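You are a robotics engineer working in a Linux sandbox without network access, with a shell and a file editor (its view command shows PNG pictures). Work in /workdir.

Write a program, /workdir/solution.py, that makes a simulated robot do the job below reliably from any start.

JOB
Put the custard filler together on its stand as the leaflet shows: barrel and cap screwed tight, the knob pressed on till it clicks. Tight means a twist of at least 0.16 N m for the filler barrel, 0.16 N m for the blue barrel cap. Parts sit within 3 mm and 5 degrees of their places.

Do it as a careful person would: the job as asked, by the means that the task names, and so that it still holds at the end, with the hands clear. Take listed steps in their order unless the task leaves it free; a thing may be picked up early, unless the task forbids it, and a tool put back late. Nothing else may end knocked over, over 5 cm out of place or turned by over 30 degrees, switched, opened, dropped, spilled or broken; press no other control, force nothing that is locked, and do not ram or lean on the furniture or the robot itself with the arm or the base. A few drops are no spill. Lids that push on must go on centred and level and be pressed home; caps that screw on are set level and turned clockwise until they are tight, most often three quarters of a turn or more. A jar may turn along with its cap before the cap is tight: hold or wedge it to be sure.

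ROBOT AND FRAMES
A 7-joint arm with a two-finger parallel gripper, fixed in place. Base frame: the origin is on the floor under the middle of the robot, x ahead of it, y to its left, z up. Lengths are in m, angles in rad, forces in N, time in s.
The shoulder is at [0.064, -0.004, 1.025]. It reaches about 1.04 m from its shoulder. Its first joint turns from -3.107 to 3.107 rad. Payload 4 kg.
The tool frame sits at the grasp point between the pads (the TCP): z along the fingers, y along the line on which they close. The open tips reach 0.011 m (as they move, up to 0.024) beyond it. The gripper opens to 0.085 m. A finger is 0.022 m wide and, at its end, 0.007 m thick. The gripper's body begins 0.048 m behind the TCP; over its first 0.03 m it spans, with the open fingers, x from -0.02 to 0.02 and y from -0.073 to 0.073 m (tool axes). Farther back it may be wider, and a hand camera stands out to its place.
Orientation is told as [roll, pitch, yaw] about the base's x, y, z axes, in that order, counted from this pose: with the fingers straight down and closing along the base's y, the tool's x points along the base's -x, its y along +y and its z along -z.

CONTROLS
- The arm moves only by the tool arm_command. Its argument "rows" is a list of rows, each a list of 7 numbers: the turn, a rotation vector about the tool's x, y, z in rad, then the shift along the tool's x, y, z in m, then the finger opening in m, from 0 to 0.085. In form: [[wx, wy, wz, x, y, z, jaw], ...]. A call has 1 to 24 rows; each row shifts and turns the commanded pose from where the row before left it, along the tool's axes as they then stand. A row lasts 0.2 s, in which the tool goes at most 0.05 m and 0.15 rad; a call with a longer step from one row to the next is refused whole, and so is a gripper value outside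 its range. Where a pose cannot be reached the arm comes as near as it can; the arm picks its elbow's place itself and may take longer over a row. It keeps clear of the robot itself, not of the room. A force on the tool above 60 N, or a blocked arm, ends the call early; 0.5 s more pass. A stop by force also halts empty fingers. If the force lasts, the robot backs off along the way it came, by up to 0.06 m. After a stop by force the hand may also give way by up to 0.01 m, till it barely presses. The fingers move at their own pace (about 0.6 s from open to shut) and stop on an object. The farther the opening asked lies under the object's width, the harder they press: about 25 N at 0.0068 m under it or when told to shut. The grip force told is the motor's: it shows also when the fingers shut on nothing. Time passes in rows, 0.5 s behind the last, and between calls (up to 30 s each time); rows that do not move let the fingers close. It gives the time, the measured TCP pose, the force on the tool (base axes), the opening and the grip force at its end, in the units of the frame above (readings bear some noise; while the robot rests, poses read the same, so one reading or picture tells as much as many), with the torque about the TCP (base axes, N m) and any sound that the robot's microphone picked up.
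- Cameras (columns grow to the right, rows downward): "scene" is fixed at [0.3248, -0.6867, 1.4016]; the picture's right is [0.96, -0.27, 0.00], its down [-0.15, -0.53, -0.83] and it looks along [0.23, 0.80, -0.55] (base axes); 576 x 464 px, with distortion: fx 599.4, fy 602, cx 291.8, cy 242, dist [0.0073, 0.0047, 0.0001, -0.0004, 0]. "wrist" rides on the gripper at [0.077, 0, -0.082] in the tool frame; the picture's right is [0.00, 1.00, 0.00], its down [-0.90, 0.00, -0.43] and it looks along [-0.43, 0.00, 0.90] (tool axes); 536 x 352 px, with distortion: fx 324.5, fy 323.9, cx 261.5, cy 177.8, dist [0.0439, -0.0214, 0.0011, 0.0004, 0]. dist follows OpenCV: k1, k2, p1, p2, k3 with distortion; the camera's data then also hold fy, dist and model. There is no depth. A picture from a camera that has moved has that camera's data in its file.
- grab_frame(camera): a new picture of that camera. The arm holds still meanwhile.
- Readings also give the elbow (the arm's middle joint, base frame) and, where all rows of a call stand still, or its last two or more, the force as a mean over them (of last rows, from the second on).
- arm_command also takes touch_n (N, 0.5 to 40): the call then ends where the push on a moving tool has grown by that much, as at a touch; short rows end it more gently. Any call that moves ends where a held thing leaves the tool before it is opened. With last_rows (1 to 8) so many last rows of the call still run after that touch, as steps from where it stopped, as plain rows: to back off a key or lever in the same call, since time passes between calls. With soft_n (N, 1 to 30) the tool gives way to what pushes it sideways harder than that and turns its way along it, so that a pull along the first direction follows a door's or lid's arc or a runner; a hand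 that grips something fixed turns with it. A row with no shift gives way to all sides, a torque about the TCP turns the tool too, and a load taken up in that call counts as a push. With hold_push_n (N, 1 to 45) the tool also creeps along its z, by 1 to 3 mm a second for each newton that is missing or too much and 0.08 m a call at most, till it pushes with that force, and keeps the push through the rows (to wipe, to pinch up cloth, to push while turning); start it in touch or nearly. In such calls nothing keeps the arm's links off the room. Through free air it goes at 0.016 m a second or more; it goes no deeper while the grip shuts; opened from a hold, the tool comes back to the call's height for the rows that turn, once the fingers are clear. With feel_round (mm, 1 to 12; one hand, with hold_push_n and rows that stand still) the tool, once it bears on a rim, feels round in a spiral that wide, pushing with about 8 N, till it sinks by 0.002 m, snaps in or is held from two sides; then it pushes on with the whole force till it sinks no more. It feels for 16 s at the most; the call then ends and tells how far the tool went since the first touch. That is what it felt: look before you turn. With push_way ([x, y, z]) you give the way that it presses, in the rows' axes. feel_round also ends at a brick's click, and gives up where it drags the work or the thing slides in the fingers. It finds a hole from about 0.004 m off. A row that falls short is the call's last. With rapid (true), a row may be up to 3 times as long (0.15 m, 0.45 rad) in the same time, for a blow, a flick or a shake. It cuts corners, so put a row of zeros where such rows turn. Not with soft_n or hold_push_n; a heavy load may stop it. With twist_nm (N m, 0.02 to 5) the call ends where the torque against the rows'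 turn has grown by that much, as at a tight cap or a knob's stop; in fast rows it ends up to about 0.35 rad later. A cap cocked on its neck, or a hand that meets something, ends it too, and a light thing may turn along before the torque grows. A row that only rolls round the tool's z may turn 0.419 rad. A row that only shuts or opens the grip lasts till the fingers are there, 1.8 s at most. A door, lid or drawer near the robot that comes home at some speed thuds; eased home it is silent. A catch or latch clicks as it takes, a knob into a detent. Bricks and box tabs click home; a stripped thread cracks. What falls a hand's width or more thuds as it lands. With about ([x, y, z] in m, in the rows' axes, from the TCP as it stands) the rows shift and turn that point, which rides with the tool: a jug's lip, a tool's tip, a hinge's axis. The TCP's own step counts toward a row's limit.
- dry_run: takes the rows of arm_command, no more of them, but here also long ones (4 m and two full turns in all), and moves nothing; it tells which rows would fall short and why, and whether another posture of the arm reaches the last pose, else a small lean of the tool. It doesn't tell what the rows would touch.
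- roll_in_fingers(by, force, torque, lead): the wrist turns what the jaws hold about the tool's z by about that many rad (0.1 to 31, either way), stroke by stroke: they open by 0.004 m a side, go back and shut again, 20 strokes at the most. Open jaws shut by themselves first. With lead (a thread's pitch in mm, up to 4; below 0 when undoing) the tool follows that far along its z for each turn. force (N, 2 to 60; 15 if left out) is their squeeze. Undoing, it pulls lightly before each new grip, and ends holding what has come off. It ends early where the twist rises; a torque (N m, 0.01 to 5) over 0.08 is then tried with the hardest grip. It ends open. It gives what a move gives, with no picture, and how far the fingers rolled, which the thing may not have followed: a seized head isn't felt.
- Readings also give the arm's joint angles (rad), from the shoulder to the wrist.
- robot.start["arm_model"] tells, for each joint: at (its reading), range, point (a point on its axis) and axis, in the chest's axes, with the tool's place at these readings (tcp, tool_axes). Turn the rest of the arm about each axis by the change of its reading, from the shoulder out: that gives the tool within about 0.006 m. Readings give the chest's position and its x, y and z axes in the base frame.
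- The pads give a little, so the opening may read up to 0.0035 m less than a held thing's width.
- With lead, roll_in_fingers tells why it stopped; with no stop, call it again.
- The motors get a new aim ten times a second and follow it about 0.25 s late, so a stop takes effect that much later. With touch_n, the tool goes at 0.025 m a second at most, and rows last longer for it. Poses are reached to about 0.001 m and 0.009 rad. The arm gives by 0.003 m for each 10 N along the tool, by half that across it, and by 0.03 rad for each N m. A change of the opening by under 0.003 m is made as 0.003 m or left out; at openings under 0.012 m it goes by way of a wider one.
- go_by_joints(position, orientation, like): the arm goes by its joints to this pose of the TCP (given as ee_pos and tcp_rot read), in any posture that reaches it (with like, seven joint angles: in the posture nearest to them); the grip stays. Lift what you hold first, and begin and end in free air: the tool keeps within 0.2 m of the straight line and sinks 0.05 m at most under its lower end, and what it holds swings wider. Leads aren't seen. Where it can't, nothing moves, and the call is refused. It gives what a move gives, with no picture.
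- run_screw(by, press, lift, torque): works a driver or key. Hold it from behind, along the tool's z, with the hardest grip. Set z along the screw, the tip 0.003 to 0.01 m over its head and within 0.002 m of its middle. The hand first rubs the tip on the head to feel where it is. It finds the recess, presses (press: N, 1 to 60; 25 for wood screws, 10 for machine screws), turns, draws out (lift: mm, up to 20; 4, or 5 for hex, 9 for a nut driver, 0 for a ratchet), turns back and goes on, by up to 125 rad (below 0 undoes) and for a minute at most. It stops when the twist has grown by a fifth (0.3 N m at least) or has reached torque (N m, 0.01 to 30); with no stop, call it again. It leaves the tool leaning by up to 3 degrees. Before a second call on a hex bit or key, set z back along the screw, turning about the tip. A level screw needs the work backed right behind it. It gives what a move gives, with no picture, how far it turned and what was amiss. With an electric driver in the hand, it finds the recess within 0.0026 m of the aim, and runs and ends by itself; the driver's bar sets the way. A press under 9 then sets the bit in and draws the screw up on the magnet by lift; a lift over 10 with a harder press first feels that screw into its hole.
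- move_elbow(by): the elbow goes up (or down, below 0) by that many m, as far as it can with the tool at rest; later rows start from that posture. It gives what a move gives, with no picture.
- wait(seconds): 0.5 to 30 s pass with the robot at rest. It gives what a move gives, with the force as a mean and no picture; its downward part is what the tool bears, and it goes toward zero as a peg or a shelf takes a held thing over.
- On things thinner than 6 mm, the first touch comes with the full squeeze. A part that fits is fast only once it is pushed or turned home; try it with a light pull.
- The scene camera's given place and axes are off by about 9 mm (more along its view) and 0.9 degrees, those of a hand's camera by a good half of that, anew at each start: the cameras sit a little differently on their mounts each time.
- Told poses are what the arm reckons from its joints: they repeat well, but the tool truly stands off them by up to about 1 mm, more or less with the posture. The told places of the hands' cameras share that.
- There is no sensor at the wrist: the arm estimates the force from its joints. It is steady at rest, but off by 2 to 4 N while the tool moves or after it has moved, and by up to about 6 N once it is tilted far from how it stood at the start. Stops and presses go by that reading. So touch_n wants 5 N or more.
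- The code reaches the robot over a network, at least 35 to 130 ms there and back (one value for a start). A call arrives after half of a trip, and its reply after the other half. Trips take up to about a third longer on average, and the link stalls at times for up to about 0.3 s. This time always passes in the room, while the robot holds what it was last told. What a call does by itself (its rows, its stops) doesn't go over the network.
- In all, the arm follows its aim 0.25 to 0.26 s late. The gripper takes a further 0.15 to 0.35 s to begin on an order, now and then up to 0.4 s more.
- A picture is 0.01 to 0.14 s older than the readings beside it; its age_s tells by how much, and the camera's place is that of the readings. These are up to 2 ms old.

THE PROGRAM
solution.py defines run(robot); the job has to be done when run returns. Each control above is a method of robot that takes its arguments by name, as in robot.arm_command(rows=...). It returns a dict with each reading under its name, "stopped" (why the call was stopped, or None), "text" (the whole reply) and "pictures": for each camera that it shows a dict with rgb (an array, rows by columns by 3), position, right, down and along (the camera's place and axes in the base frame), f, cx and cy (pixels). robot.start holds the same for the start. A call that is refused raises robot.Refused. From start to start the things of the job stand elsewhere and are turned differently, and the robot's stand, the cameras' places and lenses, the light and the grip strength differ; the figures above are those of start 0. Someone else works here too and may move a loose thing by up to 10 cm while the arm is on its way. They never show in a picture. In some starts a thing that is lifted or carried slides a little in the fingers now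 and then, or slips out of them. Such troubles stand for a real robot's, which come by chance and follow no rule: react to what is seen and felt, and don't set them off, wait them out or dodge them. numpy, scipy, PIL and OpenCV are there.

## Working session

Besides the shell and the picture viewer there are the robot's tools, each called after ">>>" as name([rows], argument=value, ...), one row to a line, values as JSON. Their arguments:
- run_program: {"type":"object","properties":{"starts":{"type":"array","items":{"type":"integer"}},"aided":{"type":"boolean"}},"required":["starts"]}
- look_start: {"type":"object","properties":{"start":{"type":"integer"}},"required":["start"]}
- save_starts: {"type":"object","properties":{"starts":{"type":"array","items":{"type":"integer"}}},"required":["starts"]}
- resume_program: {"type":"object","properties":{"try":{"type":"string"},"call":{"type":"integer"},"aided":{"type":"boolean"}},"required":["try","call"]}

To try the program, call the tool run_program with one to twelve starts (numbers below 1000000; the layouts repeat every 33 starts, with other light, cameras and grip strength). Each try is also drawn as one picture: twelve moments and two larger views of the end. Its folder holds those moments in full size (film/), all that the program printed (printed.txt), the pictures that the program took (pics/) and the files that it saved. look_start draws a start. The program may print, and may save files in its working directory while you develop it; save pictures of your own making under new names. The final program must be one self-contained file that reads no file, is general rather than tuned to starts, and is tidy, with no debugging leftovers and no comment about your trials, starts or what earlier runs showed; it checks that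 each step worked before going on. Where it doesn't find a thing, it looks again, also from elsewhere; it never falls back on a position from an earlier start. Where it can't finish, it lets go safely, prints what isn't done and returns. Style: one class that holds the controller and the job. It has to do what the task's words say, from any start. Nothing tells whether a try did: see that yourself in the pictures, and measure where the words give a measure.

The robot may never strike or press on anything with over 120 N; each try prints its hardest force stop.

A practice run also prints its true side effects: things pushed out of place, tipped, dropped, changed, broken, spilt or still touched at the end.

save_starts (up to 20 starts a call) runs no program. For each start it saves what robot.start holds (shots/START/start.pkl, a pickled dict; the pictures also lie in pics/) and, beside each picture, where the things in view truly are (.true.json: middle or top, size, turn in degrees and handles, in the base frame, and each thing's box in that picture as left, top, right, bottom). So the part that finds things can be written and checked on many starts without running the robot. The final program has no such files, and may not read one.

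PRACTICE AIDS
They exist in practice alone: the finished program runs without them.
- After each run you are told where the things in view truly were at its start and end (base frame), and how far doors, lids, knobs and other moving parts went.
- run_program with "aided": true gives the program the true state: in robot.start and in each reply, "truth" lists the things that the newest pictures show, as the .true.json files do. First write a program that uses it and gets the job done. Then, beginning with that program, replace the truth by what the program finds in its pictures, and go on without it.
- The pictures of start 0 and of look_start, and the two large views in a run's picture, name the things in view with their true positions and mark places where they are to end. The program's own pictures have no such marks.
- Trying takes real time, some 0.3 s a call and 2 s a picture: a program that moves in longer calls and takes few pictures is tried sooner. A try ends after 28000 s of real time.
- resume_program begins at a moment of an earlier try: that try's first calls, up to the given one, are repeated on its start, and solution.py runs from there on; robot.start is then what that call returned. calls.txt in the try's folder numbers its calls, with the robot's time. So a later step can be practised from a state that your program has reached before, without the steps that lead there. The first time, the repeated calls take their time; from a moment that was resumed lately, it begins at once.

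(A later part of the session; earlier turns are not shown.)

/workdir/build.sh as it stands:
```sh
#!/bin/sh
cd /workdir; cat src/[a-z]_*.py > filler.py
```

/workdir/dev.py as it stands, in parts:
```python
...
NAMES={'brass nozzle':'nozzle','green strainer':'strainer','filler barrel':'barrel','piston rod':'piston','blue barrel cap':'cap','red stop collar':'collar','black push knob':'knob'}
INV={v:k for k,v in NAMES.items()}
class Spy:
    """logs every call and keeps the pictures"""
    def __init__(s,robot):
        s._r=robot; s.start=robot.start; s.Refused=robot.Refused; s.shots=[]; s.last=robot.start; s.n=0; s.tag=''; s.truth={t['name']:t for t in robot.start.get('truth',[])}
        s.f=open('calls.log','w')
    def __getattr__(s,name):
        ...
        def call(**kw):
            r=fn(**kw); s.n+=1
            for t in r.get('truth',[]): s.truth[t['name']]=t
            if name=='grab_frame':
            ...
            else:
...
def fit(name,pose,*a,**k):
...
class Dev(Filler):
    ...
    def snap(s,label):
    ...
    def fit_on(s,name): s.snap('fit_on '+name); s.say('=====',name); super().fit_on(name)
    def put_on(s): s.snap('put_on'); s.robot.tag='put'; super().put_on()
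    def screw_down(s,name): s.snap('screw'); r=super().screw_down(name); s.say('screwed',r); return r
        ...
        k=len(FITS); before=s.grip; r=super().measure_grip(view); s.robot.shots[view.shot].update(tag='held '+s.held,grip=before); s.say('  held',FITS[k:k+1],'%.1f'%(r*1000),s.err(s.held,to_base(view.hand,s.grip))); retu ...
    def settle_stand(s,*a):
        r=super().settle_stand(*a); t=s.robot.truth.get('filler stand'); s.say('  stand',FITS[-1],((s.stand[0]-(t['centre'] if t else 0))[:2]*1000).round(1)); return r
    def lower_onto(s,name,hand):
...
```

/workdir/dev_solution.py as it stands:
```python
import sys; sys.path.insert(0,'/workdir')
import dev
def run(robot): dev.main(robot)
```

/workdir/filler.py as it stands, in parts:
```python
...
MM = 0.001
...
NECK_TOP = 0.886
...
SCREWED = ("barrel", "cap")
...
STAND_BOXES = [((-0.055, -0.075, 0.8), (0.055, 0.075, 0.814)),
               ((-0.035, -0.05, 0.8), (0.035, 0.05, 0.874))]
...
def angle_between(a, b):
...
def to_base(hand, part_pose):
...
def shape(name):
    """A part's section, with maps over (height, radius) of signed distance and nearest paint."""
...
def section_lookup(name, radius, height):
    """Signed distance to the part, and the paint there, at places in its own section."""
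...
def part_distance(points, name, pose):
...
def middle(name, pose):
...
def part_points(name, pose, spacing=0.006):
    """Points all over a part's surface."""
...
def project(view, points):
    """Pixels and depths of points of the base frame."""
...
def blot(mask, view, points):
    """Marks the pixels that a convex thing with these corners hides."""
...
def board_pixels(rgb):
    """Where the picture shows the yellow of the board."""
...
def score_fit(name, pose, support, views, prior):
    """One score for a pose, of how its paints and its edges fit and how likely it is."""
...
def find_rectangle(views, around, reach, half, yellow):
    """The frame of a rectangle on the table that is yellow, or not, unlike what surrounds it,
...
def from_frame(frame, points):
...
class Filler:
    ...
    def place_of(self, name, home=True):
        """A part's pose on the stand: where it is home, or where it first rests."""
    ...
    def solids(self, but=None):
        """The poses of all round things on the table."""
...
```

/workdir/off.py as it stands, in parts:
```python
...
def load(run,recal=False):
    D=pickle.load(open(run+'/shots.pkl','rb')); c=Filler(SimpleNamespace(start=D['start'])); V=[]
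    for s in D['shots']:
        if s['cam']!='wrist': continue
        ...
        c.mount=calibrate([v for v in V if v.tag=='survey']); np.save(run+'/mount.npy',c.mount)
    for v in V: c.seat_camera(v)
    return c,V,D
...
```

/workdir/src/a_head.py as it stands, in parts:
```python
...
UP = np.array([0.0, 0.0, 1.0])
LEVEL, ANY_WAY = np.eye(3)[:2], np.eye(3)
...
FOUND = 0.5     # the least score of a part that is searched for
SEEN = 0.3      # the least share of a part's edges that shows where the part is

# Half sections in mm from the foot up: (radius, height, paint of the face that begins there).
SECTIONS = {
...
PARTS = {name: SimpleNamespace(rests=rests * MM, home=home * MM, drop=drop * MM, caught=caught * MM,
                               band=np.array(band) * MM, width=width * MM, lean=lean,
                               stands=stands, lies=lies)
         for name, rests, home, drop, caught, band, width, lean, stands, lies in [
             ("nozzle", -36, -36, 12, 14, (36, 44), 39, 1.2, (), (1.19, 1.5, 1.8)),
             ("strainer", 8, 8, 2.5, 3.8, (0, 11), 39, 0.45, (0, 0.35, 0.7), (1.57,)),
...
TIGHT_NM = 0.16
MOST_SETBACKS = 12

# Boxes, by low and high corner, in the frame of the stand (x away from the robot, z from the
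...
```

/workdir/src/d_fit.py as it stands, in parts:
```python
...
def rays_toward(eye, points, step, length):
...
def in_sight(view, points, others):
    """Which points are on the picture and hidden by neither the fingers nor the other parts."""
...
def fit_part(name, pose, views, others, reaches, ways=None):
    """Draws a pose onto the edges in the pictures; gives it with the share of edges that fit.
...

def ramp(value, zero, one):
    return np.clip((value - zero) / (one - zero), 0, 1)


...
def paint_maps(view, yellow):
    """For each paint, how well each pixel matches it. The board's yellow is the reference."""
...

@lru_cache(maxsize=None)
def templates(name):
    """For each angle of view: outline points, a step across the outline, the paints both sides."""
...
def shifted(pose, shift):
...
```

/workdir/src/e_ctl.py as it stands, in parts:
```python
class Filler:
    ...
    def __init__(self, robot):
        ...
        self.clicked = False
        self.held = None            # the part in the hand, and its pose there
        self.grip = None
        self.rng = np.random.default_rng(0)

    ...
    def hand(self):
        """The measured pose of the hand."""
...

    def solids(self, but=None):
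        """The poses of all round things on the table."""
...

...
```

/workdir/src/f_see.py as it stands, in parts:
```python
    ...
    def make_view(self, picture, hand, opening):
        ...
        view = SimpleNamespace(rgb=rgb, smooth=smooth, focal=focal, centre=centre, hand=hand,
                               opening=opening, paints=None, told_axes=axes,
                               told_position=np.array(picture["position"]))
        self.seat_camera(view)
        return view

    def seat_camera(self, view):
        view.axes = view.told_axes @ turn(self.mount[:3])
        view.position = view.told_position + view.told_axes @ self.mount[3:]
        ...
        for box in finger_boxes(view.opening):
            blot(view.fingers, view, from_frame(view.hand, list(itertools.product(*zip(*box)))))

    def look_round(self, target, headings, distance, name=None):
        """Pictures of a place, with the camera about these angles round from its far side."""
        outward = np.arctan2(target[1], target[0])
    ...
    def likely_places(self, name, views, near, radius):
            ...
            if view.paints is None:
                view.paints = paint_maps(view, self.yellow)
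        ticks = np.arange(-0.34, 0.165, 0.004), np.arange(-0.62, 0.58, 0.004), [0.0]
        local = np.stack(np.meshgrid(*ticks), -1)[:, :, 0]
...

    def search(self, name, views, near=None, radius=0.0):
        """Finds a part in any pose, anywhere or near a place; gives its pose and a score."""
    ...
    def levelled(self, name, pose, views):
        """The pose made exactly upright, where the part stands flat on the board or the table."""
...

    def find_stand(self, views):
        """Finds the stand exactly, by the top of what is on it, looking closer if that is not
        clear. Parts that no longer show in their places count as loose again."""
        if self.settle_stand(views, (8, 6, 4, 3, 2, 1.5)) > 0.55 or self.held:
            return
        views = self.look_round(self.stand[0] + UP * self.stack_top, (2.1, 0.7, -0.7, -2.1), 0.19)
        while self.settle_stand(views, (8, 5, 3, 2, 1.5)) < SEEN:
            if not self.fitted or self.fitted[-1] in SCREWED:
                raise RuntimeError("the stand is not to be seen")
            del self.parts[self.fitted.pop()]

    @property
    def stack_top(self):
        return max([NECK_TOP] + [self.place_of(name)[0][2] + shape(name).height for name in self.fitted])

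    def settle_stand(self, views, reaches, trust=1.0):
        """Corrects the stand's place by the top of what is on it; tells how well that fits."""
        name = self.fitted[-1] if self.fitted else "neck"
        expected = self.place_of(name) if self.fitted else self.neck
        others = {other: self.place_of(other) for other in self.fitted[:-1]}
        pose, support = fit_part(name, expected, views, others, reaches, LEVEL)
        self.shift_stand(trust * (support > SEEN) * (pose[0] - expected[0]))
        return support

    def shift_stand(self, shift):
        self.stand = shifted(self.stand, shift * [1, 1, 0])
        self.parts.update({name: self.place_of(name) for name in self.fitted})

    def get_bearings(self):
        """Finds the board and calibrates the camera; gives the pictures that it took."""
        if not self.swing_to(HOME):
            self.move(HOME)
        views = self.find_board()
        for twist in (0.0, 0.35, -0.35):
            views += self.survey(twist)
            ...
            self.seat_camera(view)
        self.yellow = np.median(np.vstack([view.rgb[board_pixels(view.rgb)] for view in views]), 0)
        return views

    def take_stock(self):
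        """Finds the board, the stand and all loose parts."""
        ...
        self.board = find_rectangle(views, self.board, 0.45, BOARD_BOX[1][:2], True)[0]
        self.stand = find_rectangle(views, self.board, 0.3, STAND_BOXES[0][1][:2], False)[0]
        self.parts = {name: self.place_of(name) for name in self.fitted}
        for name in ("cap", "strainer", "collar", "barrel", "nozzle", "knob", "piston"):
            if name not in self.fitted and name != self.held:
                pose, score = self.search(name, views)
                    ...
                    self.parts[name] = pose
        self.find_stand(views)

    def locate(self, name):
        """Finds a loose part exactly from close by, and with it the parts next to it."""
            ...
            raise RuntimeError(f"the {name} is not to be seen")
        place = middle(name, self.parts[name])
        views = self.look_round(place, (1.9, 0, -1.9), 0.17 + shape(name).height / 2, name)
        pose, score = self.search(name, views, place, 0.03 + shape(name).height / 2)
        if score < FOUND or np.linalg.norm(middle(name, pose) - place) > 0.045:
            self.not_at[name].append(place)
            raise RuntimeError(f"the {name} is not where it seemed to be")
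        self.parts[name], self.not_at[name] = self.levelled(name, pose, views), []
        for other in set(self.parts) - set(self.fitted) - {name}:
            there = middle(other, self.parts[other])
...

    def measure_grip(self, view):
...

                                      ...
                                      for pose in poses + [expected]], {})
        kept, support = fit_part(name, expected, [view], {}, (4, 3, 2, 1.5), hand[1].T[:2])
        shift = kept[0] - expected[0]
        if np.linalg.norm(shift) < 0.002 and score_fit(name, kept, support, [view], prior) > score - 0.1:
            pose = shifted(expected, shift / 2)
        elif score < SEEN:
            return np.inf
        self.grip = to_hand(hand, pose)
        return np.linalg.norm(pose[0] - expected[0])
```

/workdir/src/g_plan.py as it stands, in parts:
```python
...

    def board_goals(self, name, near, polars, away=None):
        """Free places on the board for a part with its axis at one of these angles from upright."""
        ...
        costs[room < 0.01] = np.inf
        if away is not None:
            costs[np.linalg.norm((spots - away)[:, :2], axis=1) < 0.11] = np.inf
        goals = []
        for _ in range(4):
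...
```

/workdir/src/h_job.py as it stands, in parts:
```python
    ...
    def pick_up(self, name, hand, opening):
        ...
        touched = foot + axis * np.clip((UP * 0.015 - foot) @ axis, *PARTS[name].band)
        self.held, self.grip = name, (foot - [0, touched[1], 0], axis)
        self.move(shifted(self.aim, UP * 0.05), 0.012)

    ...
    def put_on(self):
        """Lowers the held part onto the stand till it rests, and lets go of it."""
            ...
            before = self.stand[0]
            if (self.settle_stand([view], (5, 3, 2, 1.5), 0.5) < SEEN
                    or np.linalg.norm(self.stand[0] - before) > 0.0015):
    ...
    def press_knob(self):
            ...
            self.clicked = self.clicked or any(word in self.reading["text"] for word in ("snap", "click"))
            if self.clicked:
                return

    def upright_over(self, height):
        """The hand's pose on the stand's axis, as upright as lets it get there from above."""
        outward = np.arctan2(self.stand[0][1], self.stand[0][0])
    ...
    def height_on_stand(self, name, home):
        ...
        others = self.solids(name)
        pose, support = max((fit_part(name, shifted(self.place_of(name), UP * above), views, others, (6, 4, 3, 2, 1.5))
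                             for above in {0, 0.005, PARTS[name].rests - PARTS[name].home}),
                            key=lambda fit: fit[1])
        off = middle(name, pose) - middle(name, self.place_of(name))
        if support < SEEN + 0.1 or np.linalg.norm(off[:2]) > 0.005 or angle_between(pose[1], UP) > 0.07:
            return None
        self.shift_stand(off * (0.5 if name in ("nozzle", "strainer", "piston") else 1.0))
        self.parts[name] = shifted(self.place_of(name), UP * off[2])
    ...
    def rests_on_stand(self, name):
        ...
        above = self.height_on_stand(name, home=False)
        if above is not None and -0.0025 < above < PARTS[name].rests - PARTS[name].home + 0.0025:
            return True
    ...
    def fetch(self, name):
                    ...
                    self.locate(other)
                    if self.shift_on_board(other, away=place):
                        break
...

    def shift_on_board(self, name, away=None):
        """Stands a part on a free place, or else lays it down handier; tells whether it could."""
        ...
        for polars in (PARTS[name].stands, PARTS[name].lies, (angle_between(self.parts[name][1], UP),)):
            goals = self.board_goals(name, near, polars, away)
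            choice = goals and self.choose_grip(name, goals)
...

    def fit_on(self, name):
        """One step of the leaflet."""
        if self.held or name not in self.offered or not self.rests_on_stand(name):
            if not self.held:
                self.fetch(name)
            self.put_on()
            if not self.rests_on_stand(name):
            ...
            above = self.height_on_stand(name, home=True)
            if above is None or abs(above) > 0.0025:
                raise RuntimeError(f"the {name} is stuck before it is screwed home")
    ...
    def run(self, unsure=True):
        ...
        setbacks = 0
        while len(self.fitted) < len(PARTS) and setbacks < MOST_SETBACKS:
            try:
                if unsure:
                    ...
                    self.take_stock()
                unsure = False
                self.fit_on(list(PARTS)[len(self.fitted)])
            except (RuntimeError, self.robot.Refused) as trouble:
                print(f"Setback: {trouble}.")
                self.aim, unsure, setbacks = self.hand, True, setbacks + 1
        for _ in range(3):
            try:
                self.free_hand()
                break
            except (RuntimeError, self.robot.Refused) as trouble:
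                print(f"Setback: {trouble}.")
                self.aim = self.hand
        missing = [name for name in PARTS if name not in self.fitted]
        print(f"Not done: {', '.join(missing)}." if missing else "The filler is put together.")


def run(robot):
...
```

```bash
cd /workdir; cat > sub.py <<'E'
def sub(f,a,b,n=1):
    f='/workdir/src/'+f; s=open(f).read(); assert s.count(a)>=1,(f,a); open(f,'w').write(s.replace(a,b,n))
E
python - <<'E'
from sub import sub
sub('g_plan.py','def board_goals(self, name, near, polars, away=None):','def board_goals(self, name, near, polars):')
sub('g_plan.py','''        if away is not None:
            costs[np.linalg.norm((spots - away)[:, :2], axis=1) < 0.11] = np.inf
''','''        for earlier in list(PARTS)[len(self.fitted):list(PARTS).index(name)]:
            if earlier in self.parts:
                apart = np.linalg.norm((spots - middle(earlier, self.parts[earlier]))[:, :2], axis=1)
                costs += 2 * ramp(apart, 0.15, 0.06)
''')
sub('h_job.py','def shift_on_board(self, name, away=None):','def shift_on_board(self, name):')
sub('h_job.py','polars, away)','polars)')
sub('h_job.py','self.shift_on_board(other, away=place)','self.shift_on_board(other)')
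sub('h_job.py','''    def fit_on(self, name):''','''    def stand_barrel_up(self):
        """Stands a lying barrel up before anything else is touched, so that it cannot roll off."""
        for _ in range(2):
            if self.handled - {"barrel"} or abs(self.parts.get("barrel", self.neck)[1][2]) > 0.8:
                return
            self.locate("barrel")
            if abs(self.parts["barrel"][1][2]) > 0.8 or not self.shift_on_board("barrel"):
                return

    def fit_on(self, name):''')
sub('h_job.py','''        while len(self.fitted) < len(PARTS) and setbacks < MOST_SETBACKS:
''','''        while (len(self.fitted) < len(PARTS) and setbacks < MOST_SETBACKS
               and self.reading["time_s"] < MOST_SECONDS):
''')
sub('h_job.py','''                unsure = False
''','''                unsure = False
                self.stand_barrel_up()
''')
sub('a_head.py','MOST_SETBACKS = 12\n','MOST_SETBACKS = 15\nMOST_SECONDS = 3600\n')
sub('h_job.py','''        pose, support = max((fit_part(name, shifted(self.place_of(name), UP * above), views, others, (6, 4, 3, 2, 1.5))
                             for above in {0, 0.005, PARTS[name].rests - PARTS[name].home}),
                            key=lambda fit: fit[1])
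        off = middle(name, pose) - middle(name, self.place_of(name))
        if support < SEEN + 0.1 or np.linalg.norm(off[:2]) > 0.005 or angle_between(pose[1], UP) > 0.07:
            return None
''','''        starts = [shifted(self.place_of(name), UP * above) for above in (0, 0.0045, 0.009)]
        pose, support = best_of_fits(name, starts, views, others, (6, 4, 3, 2, 1.5), ANY_WAY)
        askew, askew_support = fit_part(name, pose, views, others, (6, 4, 3, 2, 1.5))
        off = pose[0] - self.place_of(name)[0]
        if (support < SEEN + 0.1 or np.linalg.norm(off[:2]) > 0.005
                or (angle_between(askew[1], UP) > 0.07 and askew_support > support + 0.03)):
            return None
''')
sub('d_fit.py','''def ramp(value, zero, one):''','''def best_of_fits(name, poses, *how):
    return max((fit_part(name, pose, *how) for pose in poses), key=lambda fit: fit[1])


def ramp(value, zero, one):''')
sub('f_see.py','''        if self.settle_stand(views, (8, 6, 4, 3, 2, 1.5)) > 0.55 or self.held:''','''        if self.settle_stand(views, 0.005) > 0.55 or self.held:''')
sub('f_see.py','''self.settle_stand(views, (8, 5, 3, 2, 1.5)) < SEEN:''','''self.settle_stand(views, 0.005) < SEEN + 0.1:''')
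sub('f_see.py','''    def settle_stand(self, views, reaches, trust=1.0):
        """Corrects the stand's place by the top of what is on it; tells how well that fits."""
''','''    def settle_stand(self, views, doubt=0.0, trust=1.0):
        """Corrects the stand's place by the top of what is on it; tells how well that fits."""
''')
sub('f_see.py','''        pose, support = fit_part(name, expected, views, others, reaches, LEVEL)
''','''        starts = [shifted(expected, [x, y, 0]) for x, y in itertools.product({-doubt, 0, doubt}, repeat=2)]
        pose, support = best_of_fits(name, starts, views, others, (5, 3, 2, 1.5), LEVEL)
''')
sub('h_job.py','self.settle_stand([view], (5, 3, 2, 1.5), 0.5)','self.settle_stand([view], trust=0.5)')
sub('f_see.py','''        place = middle(name, self.parts[name])
        views = self.look_round(place, (1.9, 0, -1.9), 0.17 + shape(name).height / 2, name)
        pose, score = self.search(name, views, place, 0.03 + shape(name).height / 2)
        if score < FOUND or np.linalg.norm(middle(name, pose) - place) > 0.045:
            self.not_at[name].append(place)
            raise RuntimeError(f"the {name} is not where it seemed to be")
        self.parts[name], self.not_at[name] = self.levelled(name, pose, views), []
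''','''        for _ in range(3):
            place = middle(name, self.parts[name])
            views = self.look_round(place, (1.9, 0, -1.9), 0.17 + shape(name).height / 2, name)
            pose, score = self.search(name, views, place, 0.03 + shape(name).height / 2)
            if score < FOUND:
                self.not_at[name].append(place)
                raise RuntimeError(f"the {name} is not where it seemed to be")
            self.parts[name], self.not_at[name] = self.levelled(name, pose, views), []
            if np.linalg.norm(middle(name, pose) - place) < 0.045:
                break
''')
E
sed -i 's/def settle_stand(s,\*a):/def settle_stand(s,*a,**k):/; s/r=super().settle_stand(\*a);/k0=len(FITS); r=super().settle_stand(*a,**k);/; s/s.say(.  stand.,FITS\[-1\],/s.say("  stand",max(FITS[k0:],key=lambda f:f[-4:]),/' dev.py; grep -n "settle_stand" dev.py
./build.sh
cat > t20.py <<'E'
"""regression of the checks on the stand"""
from off import *
from multiprocessing import Pool
import copy
cv2.setNumThreads(1)
INV={v:k for k,v in NAMES.items()}
HOMEZ=dict(nozzle=.875,strainer=.899,barrel=.923,piston=.969,cap=.9695,collar=.995,knob=1.034)
def job(run):
    c,V,D=load(run); out=[]
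    for tag,g in itertools.groupby(enumerate(V),key=lambda iv:iv[1].tag):
        g=[v for _,v in g]
        if not tag.startswith('check'): continue
        name=tag[6:]; views=g[:2]; n=views[0].n
        st=D['states'][max(k for k in D['states'] if k<n)][1]; c.__dict__.update({k:copy.deepcopy(st[k]) for k in('board','stand','parts','fitted')})
        c.look_round=lambda *a:views
        F=[]; f0=filler.fit_part
        def fp(*a,**k): r=f0(*a,**k); F.append(r); return r
        filler.fit_part=fp; r=c.height_on_stand(name,False); filler.fit_part=f0
        t=[t for v in views for t in v.truth or [] if t['name']==INV[name]]
        tr=(t[0]['centre'][2]-HOMEZ[name])*1000 if t else np.nan
        out.append((name,f"{run[14:]}: {'NONE' if r is None else '%.1f'%(r*1000-tr)} (t{tr:.0f}) s{max(f[1] for f in F[:3]):.2f} {F[3][1]:.2f}/{np.degrees(angle_between(F[3][0][1],UP)):.1f}"))
    return out
with Pool(2) as p: R=sum(p.map(job,sorted(glob.glob(sys.argv[1]))),[])
for n in PARTS: print(n,' | '.join(o for m,o in R if m==n))
E
time OMP_NUM_THREADS=1 python t20.py 'runs/016_*'
```

```text
80:    def settle_stand(s,*a,**k):
81:        k0=len(FITS); r=super().settle_stand(*a,**k); t=s.robot.truth.get('filler stand'); s.say("  stand",max(FITS[k0:],key=lambda f:f[-4:]),((s.stand[0]-(t['centre'] if t else 0))[:2]*1000).round(1)); return r
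nozzle 0: -0.8 (t0) s0.82 0.81/0.4 | 10: -1.0 (t0) s0.78 0.79/0.5 | 11: -0.9 (t0) s0.54 0.55/0.9 | 14: -1.0 (t0) s0.59 0.56/0.7 | 15: -1.2 (t0) s0.64 0.61/0.8 | 22: -0.7 (t0) s0.75 0.76/0.0 | 25: -0.4 (t0) s0.76 0.75/0.2 | 26: -0.5 (t0) s0.83 0.82/0.7 | 3: -1.0 (t0) s0.79 0.77/0.5 | 32: -0.7 (t0) s0.84 0.84/0.5 | 5: -1.3 (t0) s0.77 0.78/1.2 | 7: NONE (t-41) s0.29 0.32/8.3 | 7: NONE (t-41) s0.31 0.32/12.5 | 7: NONE (t-41) s0.30 0.30/6.5 | 7: NONE (t-41) s0.31 0.29/7.2 | 7: NONE (t-41) s0.31 0.32/5.9 | 7: NONE (t-41) s0.29 0.29/1.4 | 7: NONE (t-41) s0.31 0.32/8.6 | 7: NONE (t-41) s0.31 0.31/7.4 | 7: NONE (t-41) s0.31 0.30/6.9 | 7: NONE (t-41) s0.31 0.29/0.9 | 7: NONE (t-41) s0.30 0.29/11.2
strainer 0: -0.1 (t0) s0.75 0.76/1.0 | 10: -1.1 (t0) s0.75 0.75/0.5 | 11: 0.0 (t0) s0.68 0.66/1.5 | 14: -0.1 (t0) s0.70 0.73/1.4 | 15: -0.1 (t0) s0.66 0.66/1.4 | 22: -0.5 (t0) s0.76 0.76/1.2 | 25: 0.0 (t0) s0.74 0.73/0.8 | 26: -0.3 (t0) s0.74 0.73/1.5 | 3: -0.2 (t0) s0.72 0.76/1.2 | 32: -0.1 (t0) s0.78 0.78/0.9 | 5: -0.9 (t0) s0.75 0.75/0.8
barrel 10: -1.2 (t9) s0.57 0.56/0.4 | 10: -0.9 (t0) s0.54 0.54/0.3 | 11: -0.6 (t9) s0.46 0.47/0.4 | 11: -0.2 (t0) s0.47 0.47/0.5 | 14: -0.1 (t9) s0.48 0.52/0.4 | 14: -0.3 (t0) s0.46 0.47/0.2 | 15: -0.6 (t9) s0.48 0.50/0.4 | 15: -0.2 (t0) s0.47 0.48/0.4 | 22: -0.7 (t9) s0.52 0.53/0.3 | 22: -0.7 (t0) s0.55 0.55/0.5 | 25: 0.2 (t9) s0.55 0.56/0.3 | 25: -0.2 (t0) s0.55 0.54/0.2 | 26: -0.5 (t9) s0.56 0.57/0.3 | 26: -0.2 (t0) s0.59 0.61/0.4 | 3: -0.5 (t9) s0.53 0.56/0.4 | 3: -0.9 (t0) s0.54 0.55/0.1 | 32: -0.7 (t9) s0.60 0.60/0.3 | 32: -1.1 (t0) s0.60 0.59/0.3 | 5: -1.0 (t9) s0.61 0.62/0.3 | 5: -0.8 (t0) s0.58 0.58/0.3
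piston 10: -0.7 (t0) s0.61 0.62/0.1 | 11: -0.0 (t0) s0.54 0.54/0.1 | 14: -0.4 (t0) s0.68 0.67/0.1 | 15: 0.3 (t0) s0.63 0.61/0.2 | 22: -0.3 (t0) s0.66 0.64/0.2 | 25: 0.2 (t0) s0.67 0.67/0.1 | 26: -0.2 (t0) s0.71 0.69/0.3 | 3: -0.6 (t0) s0.71 0.70/0.2 | 32: -0.5 (t0) s0.60 0.60/0.0 | 5: -0.9 (t0) s0.66 0.66/0.5
cap 10: -2.3 (t9) s0.68 0.67/0.5 | 10: -1.3 (t-1) s0.68 0.65/0.5 | 11: -0.4 (t8) s0.51 0.49/0.8 | 11: -0.5 (t-1) s0.49 0.50/0.6 | 11: -1.0 (t-1) s0.51 0.50/0.5 | 11: -0.3 (t-1) s0.47 0.47/0.9 | 14: -0.6 (t8) s0.54 0.54/0.3 | 14: -1.0 (t-1) s0.54 0.53/0.4 | 15: -0.7 (t8) s0.57 0.52/0.5 | 15: -1.0 (t-1) s0.60 0.59/0.4 | 22: -1.9 (t9) s0.65 0.64/0.1 | 22: -1.1 (t-1) s0.60 0.59/0.2 | 25: 0.2 (t8) s0.68 0.66/0.9 | 25: -0.7 (t0) s0.70 0.66/0.6 | 26: -0.5 (t8) s0.68 0.74/0.9 | 26: -0.5 (t-1) s0.70 0.73/1.0 | 3: -2.3 (t9) s0.67 0.67/0.4 | 3: -2.1 (t0) s0.66 0.68/0.4 | 32: -0.5 (t8) s0.72 0.74/0.8 | 32: -0.5 (t-1) s0.79 0.78/0.8 | 5: -0.8 (t8) s0.71 0.75/0.5 | 5: -0.9 (t-1) s0.73 0.68/0.6
collar 10: -0.5 (t0) s0.73 0.70/0.9 | 11: NONE (t-171) s0.23 0.22/2.1 | 11: 0.4 (t0) s0.49 0.54/1.3 | 14: 0.1 (t0) s0.53 0.55/1.2 | 15: -0.1 (t0) s0.61 0.61/0.7 | 22: -0.1 (t0) s0.72 0.69/0.9 | 25: 0.7 (t0) s0.70 0.71/1.0 | 26: -0.6 (t0) s0.74 0.71/0.4 | 3: -0.5 (t0) s0.75 0.72/0.9 | 32: 0.2 (t0) s0.74 0.68/0.8 | 5: -0.8 (t0) s0.76 0.72/0.7
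knob 10: -0.7 (t0) s0.58 0.57/0.2 | 11: NONE (t-211) s0.23 0.21/1.8 | 11: -0.4 (t0) s0.47 0.45/2.3 | 14: -0.1 (t0) s0.41 0.45/2.6 | 15: 0.2 (t0) s0.45 0.49/2.4 | 22: -0.1 (t0) s0.55 0.55/1.1 | 25: 0.4 (t0) s0.49 0.52/1.0 | 26: -0.3 (t0) s0.56 0.56/0.7 | 3: -0.8 (t0) s0.58 0.58/0.2 | 32: -0.2 (t0) s0.63 0.61/0.4 | 5: -1.0 (t0) s0.59 0.60/0.9
real	1m13.140s
user	1m42.354s
sys	0m4.535s
```

```bash
cd /workdir; python - <<'E'
from sub import sub
sub('d_fit.py','''@lru_cache(maxsize=None)
def templates(name):''','''def painted_share(name, pose, views, others):
    """How much of the part's surface that is in sight shows the part's own paint."""
    points, matches = part_points(name, pose, 0.003), []
    height = (points - pose[0]) @ pose[1]
    paints = section_lookup(name, np.linalg.norm(np.cross(points - pose[0], pose[1]), axis=1), height)[1]
    for view in views:
        seen = part_distance(rays_toward(view.position, points, 0.001, 0.07), name, pose).min(1) > 0.2 * MM
        seen &= in_sight(view, points, others)
        column, row = np.round(project(view, points[seen])[0]).astype(int).T
        matches += list(view.paints[row, column, paints[seen]])
    return float(np.sum(matches, dtype=float) / (len(matches) + 5))


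@lru_cache(maxsize=None)
def templates(name):''')
E
./build.sh
cat > t21.py <<'E'
"""presence checks: edges and paint, for the part that is there and the next that is not"""
from off import *
from multiprocessing import Pool
import copy
cv2.setNumThreads(1)
INV={v:k for k,v in NAMES.items()}; L=list(PARTS)
def job(run):
    c,V,D=load(run); out=[]; c.yellow=D['yellow']; done=set()
    for tag,g in itertools.groupby(enumerate(V),key=lambda iv:iv[1].tag):
        g=[v for _,v in g]
        if not tag.startswith('check'): continue
        name=tag[6:]; views=g[:2]; n=views[0].n
        st=D['states'][max(k for k in D['states'] if k<n)][1]; c.__dict__.update({k:copy.deepcopy(st[k]) for k in('board','stand','parts','fitted')})
        for v in views: v.paints=paint_maps(v,c.yellow)
        t=[t for v in views for t in v.truth or [] if t['name']==INV[name]]
        there=bool(t) and np.linalg.norm((t[0]['centre']-c.stand[0])[:2])<0.01
        if (name,there) in done and name not in SCREWED: continue
        done.add((name,there))
        for k,m in enumerate(L[L.index(name):][:2]):
            if k: c.parts[name]=c.place_of(name)
            others=c.solids(m); starts=[shifted(c.place_of(m),UP*a) for a in (0,0.0045,0.009)]
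            pose,s=best_of_fits(m,starts,views,others,(6,4,3,2,1.5),ANY_WAY)
            out.append((m,there and not k,f"{s*100:.0f}/{painted_share(m,pose,views,others)*100:.0f}"))
    return out
with Pool(2) as p: R=sum(p.map(job,sorted(glob.glob(sys.argv[1]))),[])
for n in PARTS:
    for y in (True,False): print(n,y,' '.join(o for m,t,o in R if m==n and t==y))
E
time OMP_NUM_THREADS=1 python t21.py 'runs/016_*'
```

```text
nozzle True 82/63 78/61 54/57 59/53 64/60 75/65 76/53 83/52 79/58 84/55 77/51
nozzle False 29/0
strainer True 75/84 75/85 68/85 70/85 66/85 76/85 74/85 74/85 72/85 78/75 75/80
strainer False 37/1 35/1 34/1 30/3 39/1 35/1 35/1 34/1 38/1 36/1 27/6 22/17
barrel True 57/89 54/89 46/87 47/86 48/87 46/87 48/89 47/88 52/86 55/86 55/92 55/90 56/91 59/89 53/90 54/89 60/88 60/88 61/89 58/88
barrel False 17/24 15/27 16/24 14/27 17/25 14/23 17/28 16/29 17/24 15/26 20/24
piston True 61/82 54/81 68/78 63/79 66/75 67/86 71/80 71/83 60/78 66/77
piston False 12/60 10/51 13/62 12/57 13/62 11/57 18/62 15/54 9/61 8/54 12/64 9/54 23/59 20/54 16/62 13/57 15/58 12/53 16/64 11/54
cap True 68/88 68/88 51/84 49/85 51/83 47/84 54/84 54/85 57/86 60/86 65/86 60/87 68/88 70/88 68/87 70/87 67/87 66/86 72/87 79/87 71/88 73/87
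cap False 22/0 20/0 18/0 20/0 22/0 23/0 24/0 21/0 25/0 26/0
collar True 73/88 49/85 53/89 61/87 72/86 70/87 74/85 75/85 74/88 76/88
collar False 15/0 17/0 18/0 20/0 22/0 19/0 23/0 14/0 14/0 21/0 21/0 18/0 19/0 17/0 23/0 21/1 24/1 21/0 20/0 14/0 18/0 18/0 21/0
knob True 58/89 47/76 41/77 45/84 55/86 49/84 56/84 58/74 63/78 59/80
knob False 25/5 22/4 21/4 23/0 21/12 24/11 23/4 22/2 23/3 24/7 28/8 26/3
real	1m33.732s
user	2m29.870s
sys	0m4.545s
```

```bash
cd /workdir; python - <<'E'
from sub import sub
sub('f_see.py','''        for view in views:
            if view.paints is None:
                view.paints = paint_maps(view, self.yellow)
''','')
sub('f_see.py','''        view.paints = paint_maps(view, self.yellow)
        pinch''','''        pinch''')
sub('f_see.py','''opening=opening, paints=None, told_axes=axes,
                               told_position=np.array(picture["position"]))
        self.seat_camera(view)
''','''opening=opening, told_axes=axes, told_position=np.array(picture["position"]))
        self.prepare(view)
''')
sub('f_see.py','''    def seat_camera(self, view):
''','''    def prepare(self, view):
        """Adds what needs the calibration: the camera's place, the fingers' mask, the paints."""
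''')
sub('f_see.py','''            blot(view.fingers, view, from_frame(view.hand, list(itertools.product(*zip(*box)))))
''','''            blot(view.fingers, view, from_frame(view.hand, list(itertools.product(*zip(*box)))))
        if self.yellow is not None:
            view.paints = paint_maps(view, self.yellow)
''')
sub('f_see.py','''        for view in views:
            self.seat_camera(view)
        self.yellow = np.median(np.vstack([view.rgb[board_pixels(view.rgb)] for view in views]), 0)
''','''        self.yellow = np.median(np.vstack([view.rgb[board_pixels(view.rgb)] for view in views]), 0)
        for view in views:
            self.prepare(view)
''')
sub('f_see.py','''        while self.settle_stand(views, 0.005) < SEEN + 0.1:
            if not self.fitted or self.fitted[-1] in SCREWED:
                raise RuntimeError("the stand is not to be seen")
            del self.parts[self.fitted.pop()]
''','''        while self.settle_stand(views, 0.005) < SEEN or not self.shows(*self.topmost, views):
            if not self.fitted or self.fitted[-1] in SCREWED:
                raise RuntimeError("the stand is not to be seen")
            del self.parts[self.fitted.pop()]

    def shows(self, name, pose, views):
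        return painted_share(name, pose, views, self.solids(name)) > PAINTED

    @property
    def topmost(self):
        """The name and pose of what was last put on the stand."""
        return (self.fitted[-1], self.place_of(self.fitted[-1])) if self.fitted else ("neck", self.neck)
''')
sub('f_see.py','''        name = self.fitted[-1] if self.fitted else "neck"
        expected = self.place_of(name) if self.fitted else self.neck
''','''        name, expected = self.topmost
''')
sub('h_job.py','''        if (support < SEEN + 0.1 or np.linalg.norm(off[:2]) > 0.005
''','''        if (support < SEEN or not self.shows(name, pose, views) or np.linalg.norm(off[:2]) > 0.005
''')
sub('h_job.py','''-0.0025 < above < PARTS[name].rests - PARTS[name].home + 0.0025''','''-0.004 < above < PARTS[name].rests - PARTS[name].home + 0.002''')
sub('h_job.py','''abs(above) > 0.0025:''','''above > 0.002:''')
sub('a_head.py','''where the part is
''','''where the part is
PAINTED = 0.35  # the least share of its surface that shows its paint there
''')
E
sed -i 's/c.seat_camera(v)/c.prepare(v)/' off.py; sed -i "s/^    for v in V: c.prepare(v)/    c.yellow=D.get('yellow')\n    for v in V: c.prepare(v)/" off.py; ./build.sh; cat t17.py
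```

```text
from off import *
from multiprocessing import Pool
cv2.setNumThreads(1)
INV={v:k for k,v in NAMES.items()}
def job(run):
    c,V,D=load(run); c.yellow=D['yellow']; out=[]; rng=np.random.default_rng(1); last=None
    for i,s in enumerate(D['shots']):
        if not s['tag'].startswith('held'): last=None; continue
        n=s['tag'][5:]; v=V[i]
        if last==n: continue
        last=n
        t=[t for t in v.truth if t['name']==INV[n]]
        if not t: continue
        t=t[0]; c.held=n; r=[]
        def err(): p=to_base(v.hand,c.grip); a=np.degrees(angle_between(p[1],UP)); return np.linalg.norm(middle(n,p)-t['centre'])*1000,(min(a,180-a) if n=='collar' else a)-(min(t['tilt'],180-t['tilt']) if n=='collar' else t['tilt'])
        c.grip=s['grip']; r+=err(); c.measure_grip(v); r+=err(); good=c.grip; sup=c.dbg[3]-c.dbg[2]; sh=c.dbg[0]*1000; sc=c.dbg[2]
        for k in range(2):
            R=turn([0,rng.normal()*0.12,0]); pin=np.array([0,0,.012]); c.grip=(R@(good[0]-pin)+pin+rng.normal(size=3)*[.003,0,.005],R@good[1]); c.measure_grip(v); d=(c.grip[0]-good[0]); a=d@good[1]; r+=[np.linalg.norm(d-a*good[1])*1000,abs(a)*1000]
        out.append((n,run[14:],i,np.degrees(np.arctan2(good[1][0],-good[1][2])),sup,*r,sh,sc))
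    return out
runs=[r for r in sorted(glob.glob(sys.argv[1])) if r!='runs/016_start7']
with Pool(2) as p: O=sum(p.map(job,runs),[])
for n in PARTS:
    A=np.array([o[4:] for o in O if o[0]==n]); print(n,len(A),'gain max %.2f med %.2f shift max %.1f score min %.2f'%(A[:,0].max(),np.median(A[:,0]),A[:,-2].max(),A[:,-1].min()),'before',np.abs(A[:,1:3]).mean(0).round(1),'after',np.abs(A[:,3:5]).mean(0).round(1))
for o in O:
    if o[7]>2.5 or abs(o[8])>3.5 or max(o[9],o[11])>3 or max(o[10],o[12])>5: print(o[:3],'lean %.0f gain %.2f before %.1f,%.0f after %.1f,%.0f jolt %.1f/%.1f %.1f/%.1f'%o[3:13])
```

```bash
cd /workdir; python - <<'E'
from sub import sub
s=open('src/f_see.py').read()
i=s.index('    def find_stand'); j=s.index('    def shift_stand')
s=s[:i]+'''    def find_stand(self, views):
        """Finds the stand exactly, looking closer if it is not clear in these pictures. A part
        that no longer shows in its place, but elsewhere, counts as loose again."""
        if self.settle_stand(views, 0.005) > 0.55 or self.held:
            return
        top = max(pose[0][2] + shape(name).height for name, pose in self.tops())
        close = self.look_round(self.stand[0] + UP * top, (2.1, 0.7, -0.7, -2.1), 0.19)
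        while self.settle_stand(close, 0.005) < SEEN and self.fitted and self.fitted[-1] not in SCREWED:
            name = self.fitted[-1]
            pose, score = self.search(name, views)
            if score < FOUND or np.linalg.norm(pose[0] - self.parts[name][0]) < 0.008:
                return
            self.parts[self.fitted.pop()] = pose

    def tops(self):
        """Names and poses of what may be topmost on the stand."""
        tops = [(self.fitted[-1], self.place_of(self.fitted[-1])) if self.fitted else ("neck", self.neck)]
        if self.due in self.offered and not self.held:
            tops += [(self.due, self.place_of(self.due, home)) for home in {False, self.due in SCREWED}]
        return tops

    def settle_stand(self, views, doubt=0.0, trust=1.0):
        """Corrects the stand's place by the top of what is on it; tells how well that fits."""
        best, shift = 0.0, np.zeros(3)
        for name, expected in self.tops():
            others = {other: self.place_of(other) for other in self.fitted if other != name}
            starts = [shifted(expected, [x, y, 0]) for x, y in itertools.product({-doubt, 0, doubt}, repeat=2)]
            pose, support = best_of_fits(name, starts, views, others, (5, 3, 2, 1.5), LEVEL)
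            if support > max(best, SEEN) and (self.held or painted_share(name, pose, views, others) > PAINTED):
                best, shift = support, pose[0] - expected[0]
        self.shift_stand(trust * shift)
        return best

'''+s[j:]
open('src/f_see.py','w').write(s)
sub('e_ctl.py','''    def solids(self, but=None):''','''    @property
    def stack_top(self):
        return max([NECK_TOP] + [self.place_of(name)[0][2] + shape(name).height for name in self.fitted])

    @property
    def due(self):
        """The part that goes on next."""
        return list(PARTS)[len(self.fitted)]

    def solids(self, but=None):''')
sub('h_job.py','not self.shows(name, pose, views) or np.linalg.norm(off[:2]) > 0.005','painted_share(name, pose, views, others) < PAINTED\n                or np.linalg.norm(off[:2]) > 0.005')
sub('h_job.py','self.fit_on(list(PARTS)[len(self.fitted)])','self.fit_on(self.due)')
sub('f_see.py','''        self.stand = find_rectangle(views, self.board, 0.3, STAND_BOXES[0][1][:2], False)[0]
''','''        stand = find_rectangle(views, self.board, 0.3, STAND_BOXES[0][1][:2], False)[0]
        unmoved = not first and np.linalg.norm(stand[0] - self.stand[0]) < 0.007
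        self.stand = self.stand[0] if unmoved else stand[0], stand[1]
''')
sub('f_see.py','''        self.find_stand(views)
''','''        if self.due in self.offered and not self.held:
            self.parts.setdefault(self.due, self.place_of(self.due, home=False))
        self.find_stand(views)
''')
sub('f_see.py','''        kept, support = fit_part(name, expected, [view], {}, (4, 3, 2, 1.5), hand[1].T[:2])
        shift = kept[0] - expected[0]
        if np.linalg.norm(shift) < 0.002 and score_fit(name, kept, support, [view], prior) > score - 0.1:
            pose = shifted(expected, shift / 2)
        elif score < SEEN:
            return np.inf
''','''        for believed in (to_base(hand, self.first_grip), expected):
            kept, support = fit_part(name, believed, [view], {}, (4, 3, 2, 1.5), hand[1].T[:2])
            shift = kept[0] - believed[0]
            if np.linalg.norm(shift) < 0.002 and score_fit(name, kept, support, [view], prior) > score - 0.15:
                pose = shifted(believed, shift / 2)
                break
        else:
            if score < SEEN:
                return np.inf
''')
sub('e_ctl.py','''        self.held = None            # the part in the hand, and its pose there
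        self.grip = None
''','''        self.held = None            # the part in the hand, its pose there, and that when it was taken
        self.grip = self.first_grip = None
''')
sub('h_job.py','''        self.held, self.grip = name, (foot - [0, touched[1], 0], axis)
''','''        self.held = name
        self.grip = self.first_grip = foot - [0, touched[1], 0], axis
''')
sub('h_job.py','''            if not self.held:
                self.fetch(name)
''','''            if self.clicked:
                raise RuntimeError("the knob has clicked, but does not show in its place")
            if not self.held:
                self.fetch(name)
''')
E
./build.sh; grep -n "resume\|abort" dev_solution.py; cat dev_solution.py
python - <<'E'
s=open('/workdir/dev.py').read()
s=s.replace("            r=fn(**kw); s.n+=1\n","            if s.last.get('time_s',0)>s.limit: raise KeyError('dev time limit')\n            r=fn(**kw); s.n+=1\n").replace('class Spy:\n    """logs every call and keeps the pictures"""\n','class Spy:\n    """logs every call and keeps the pictures"""\n    limit=2300\n')
s=s.replace("    def put_on(s):","    def stand_barrel_up(s):\n        if not s.handled: s.snap('barrel up')\n        super().stand_barrel_up()\n    def put_on(s):")
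open('/workdir/dev.py','w').write(s)
E
cat > t22.py <<'E'
"""regression of take_stock on the surveys of a run"""
from off import *
from multiprocessing import Pool
import copy
cv2.setNumThreads(1)
def job(run):
    c,V,D=load(run); out=[]
    S=np.array(D['truth']['filler stand']['centre'])
    for n,(label,st) in sorted(D['states'].items())[:60]:
        if label!='take_stock' or st['yellow'] is None: continue
        W=[]
        for v in V:
            if v.n>n and v.tag=='survey': W.append(v)
            elif W: break
        c.__dict__.update({k:copy.deepcopy(st[k]) for k in('board','stand','parts','fitted','offered','handled','held','grip')})
        c.stand=shifted(c.stand,[0.006,-0.005,0]); c.parts={k:c.place_of(k) for k in c.fitted}; keep=c.stand
        a=c.settle_stand(W[:7],0.005); e1=((c.stand[0]-S)[:2]*1000).round(1); c.stand=keep
        b=c.settle_stand(W[7:],0.005) if W[7:] else 0; e2=((c.stand[0]-S)[:2]*1000).round(1)
        out.append(f"{run[14:]} {n} {[t[0] for t in c.tops()]} {a:.2f} {e1}"+(f" close {b:.2f} {e2}" if W[7:] else ''))
        if len(out)>3: break
    return '\n'.join(out)
with Pool(2) as p:
    for o in p.imap(job,sorted(glob.glob(sys.argv[1]))):
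        if o: print(o)
E
time OMP_NUM_THREADS=1 python t22.py 'runs/016_*'
```

```text
Shell command timed out.
Tool interaction exceeded 880.0 seconds.
```

```bash

```

```text
(no output)
```

```bash
pkill -f t22.py; sleep 1; free -m; cd /workdir; ls -la t22.py; grep -n "limit" dev.py | head -5; cat dev_solution.py
```

```text
               total        used        free      shared  buff/cache   available
Mem:            3984         265        3817          13          52        3719
Swap:              0           0           0
-rw-r--r-- 1 agent agent 1166 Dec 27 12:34 t22.py
9:    limit=2300
16:            if s.last.get('time_s',0)>s.limit: raise KeyError('dev time limit')
31:                if any(w in r['text'] for w in('heard','limit','left the tool','out of reach','blocked')) or 'feel_round' in kw: print('   !',s.n,' | '.join(extra)[:200])
import sys; sys.path.insert(0,'/workdir')
import dev
def run(robot): dev.main(robot)
```

```bash
cd /workdir; sed -i "s/    for s in D\['shots'\]:/    D['shots']=D['shots'][:150]\n    for s in D['shots']:/" off.py; time OMP_NUM_THREADS=1 timeout 500 python t22.py 'runs/016_*'
```

```text
0 131 ['strainer'] 0.71 [ 0.4 -1.1] close 0.73 [ 0.3 -1.1]
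0 162 ['strainer'] 0.66 [ 0.2 -1.3] close 0.74 [ 0.3 -1.1]
0 193 ['strainer'] 0.68 [ 0.2 -1.2] close 0.74 [ 0.3 -1.1]
0 224 ['strainer'] 0.69 [ 0.3 -1. ] close 0.74 [ 0.3 -1.1]
11 80 ['neck'] 0.48 [-0.  -0.2] close 0.48 [ 0.  -0.6]
11 315 ['barrel'] 0.50 [ 0.1 -0.3] close 0.42 [ 0.2 -0.4]
11 487 ['piston', 'cap', 'cap'] 0.45 [ 0.2 -0.3] close 0.50 [ 0.8 -0.6]
11 596 ['cap', 'collar'] 0.49 [ 0.4 -0.5] close 0.53 [ 0.6 -0.6]
14 120 ['nozzle'] 0.48 [-0.8 -1.3] close 0.60 [-0.1 -1.1]
15 157 ['strainer'] 0.72 [ 0.1 -0.5]
25 542 ['collar'] 0.73 [ 1.9 -0.4]
26 74 ['neck'] 0.49 [-0.4  0.1] close 0.68 [-0.3  0.1]
5 216 ['strainer'] 0.68 [0.2 0.3]
5 259 ['strainer'] 0.73 [0.2 0.2]
7 76 ['neck', 'nozzle'] 0.61 [-0.   0.2]
7 352 ['neck', 'nozzle'] 0.58 [-0.2  0.4]
7 601 ['neck', 'nozzle'] 0.59 [-0.1  0.3]
7 854 ['neck', 'nozzle'] 0.00 [ 5.9 -4.7]
real	0m53.074s
user	1m31.934s
sys	0m3.456s
```

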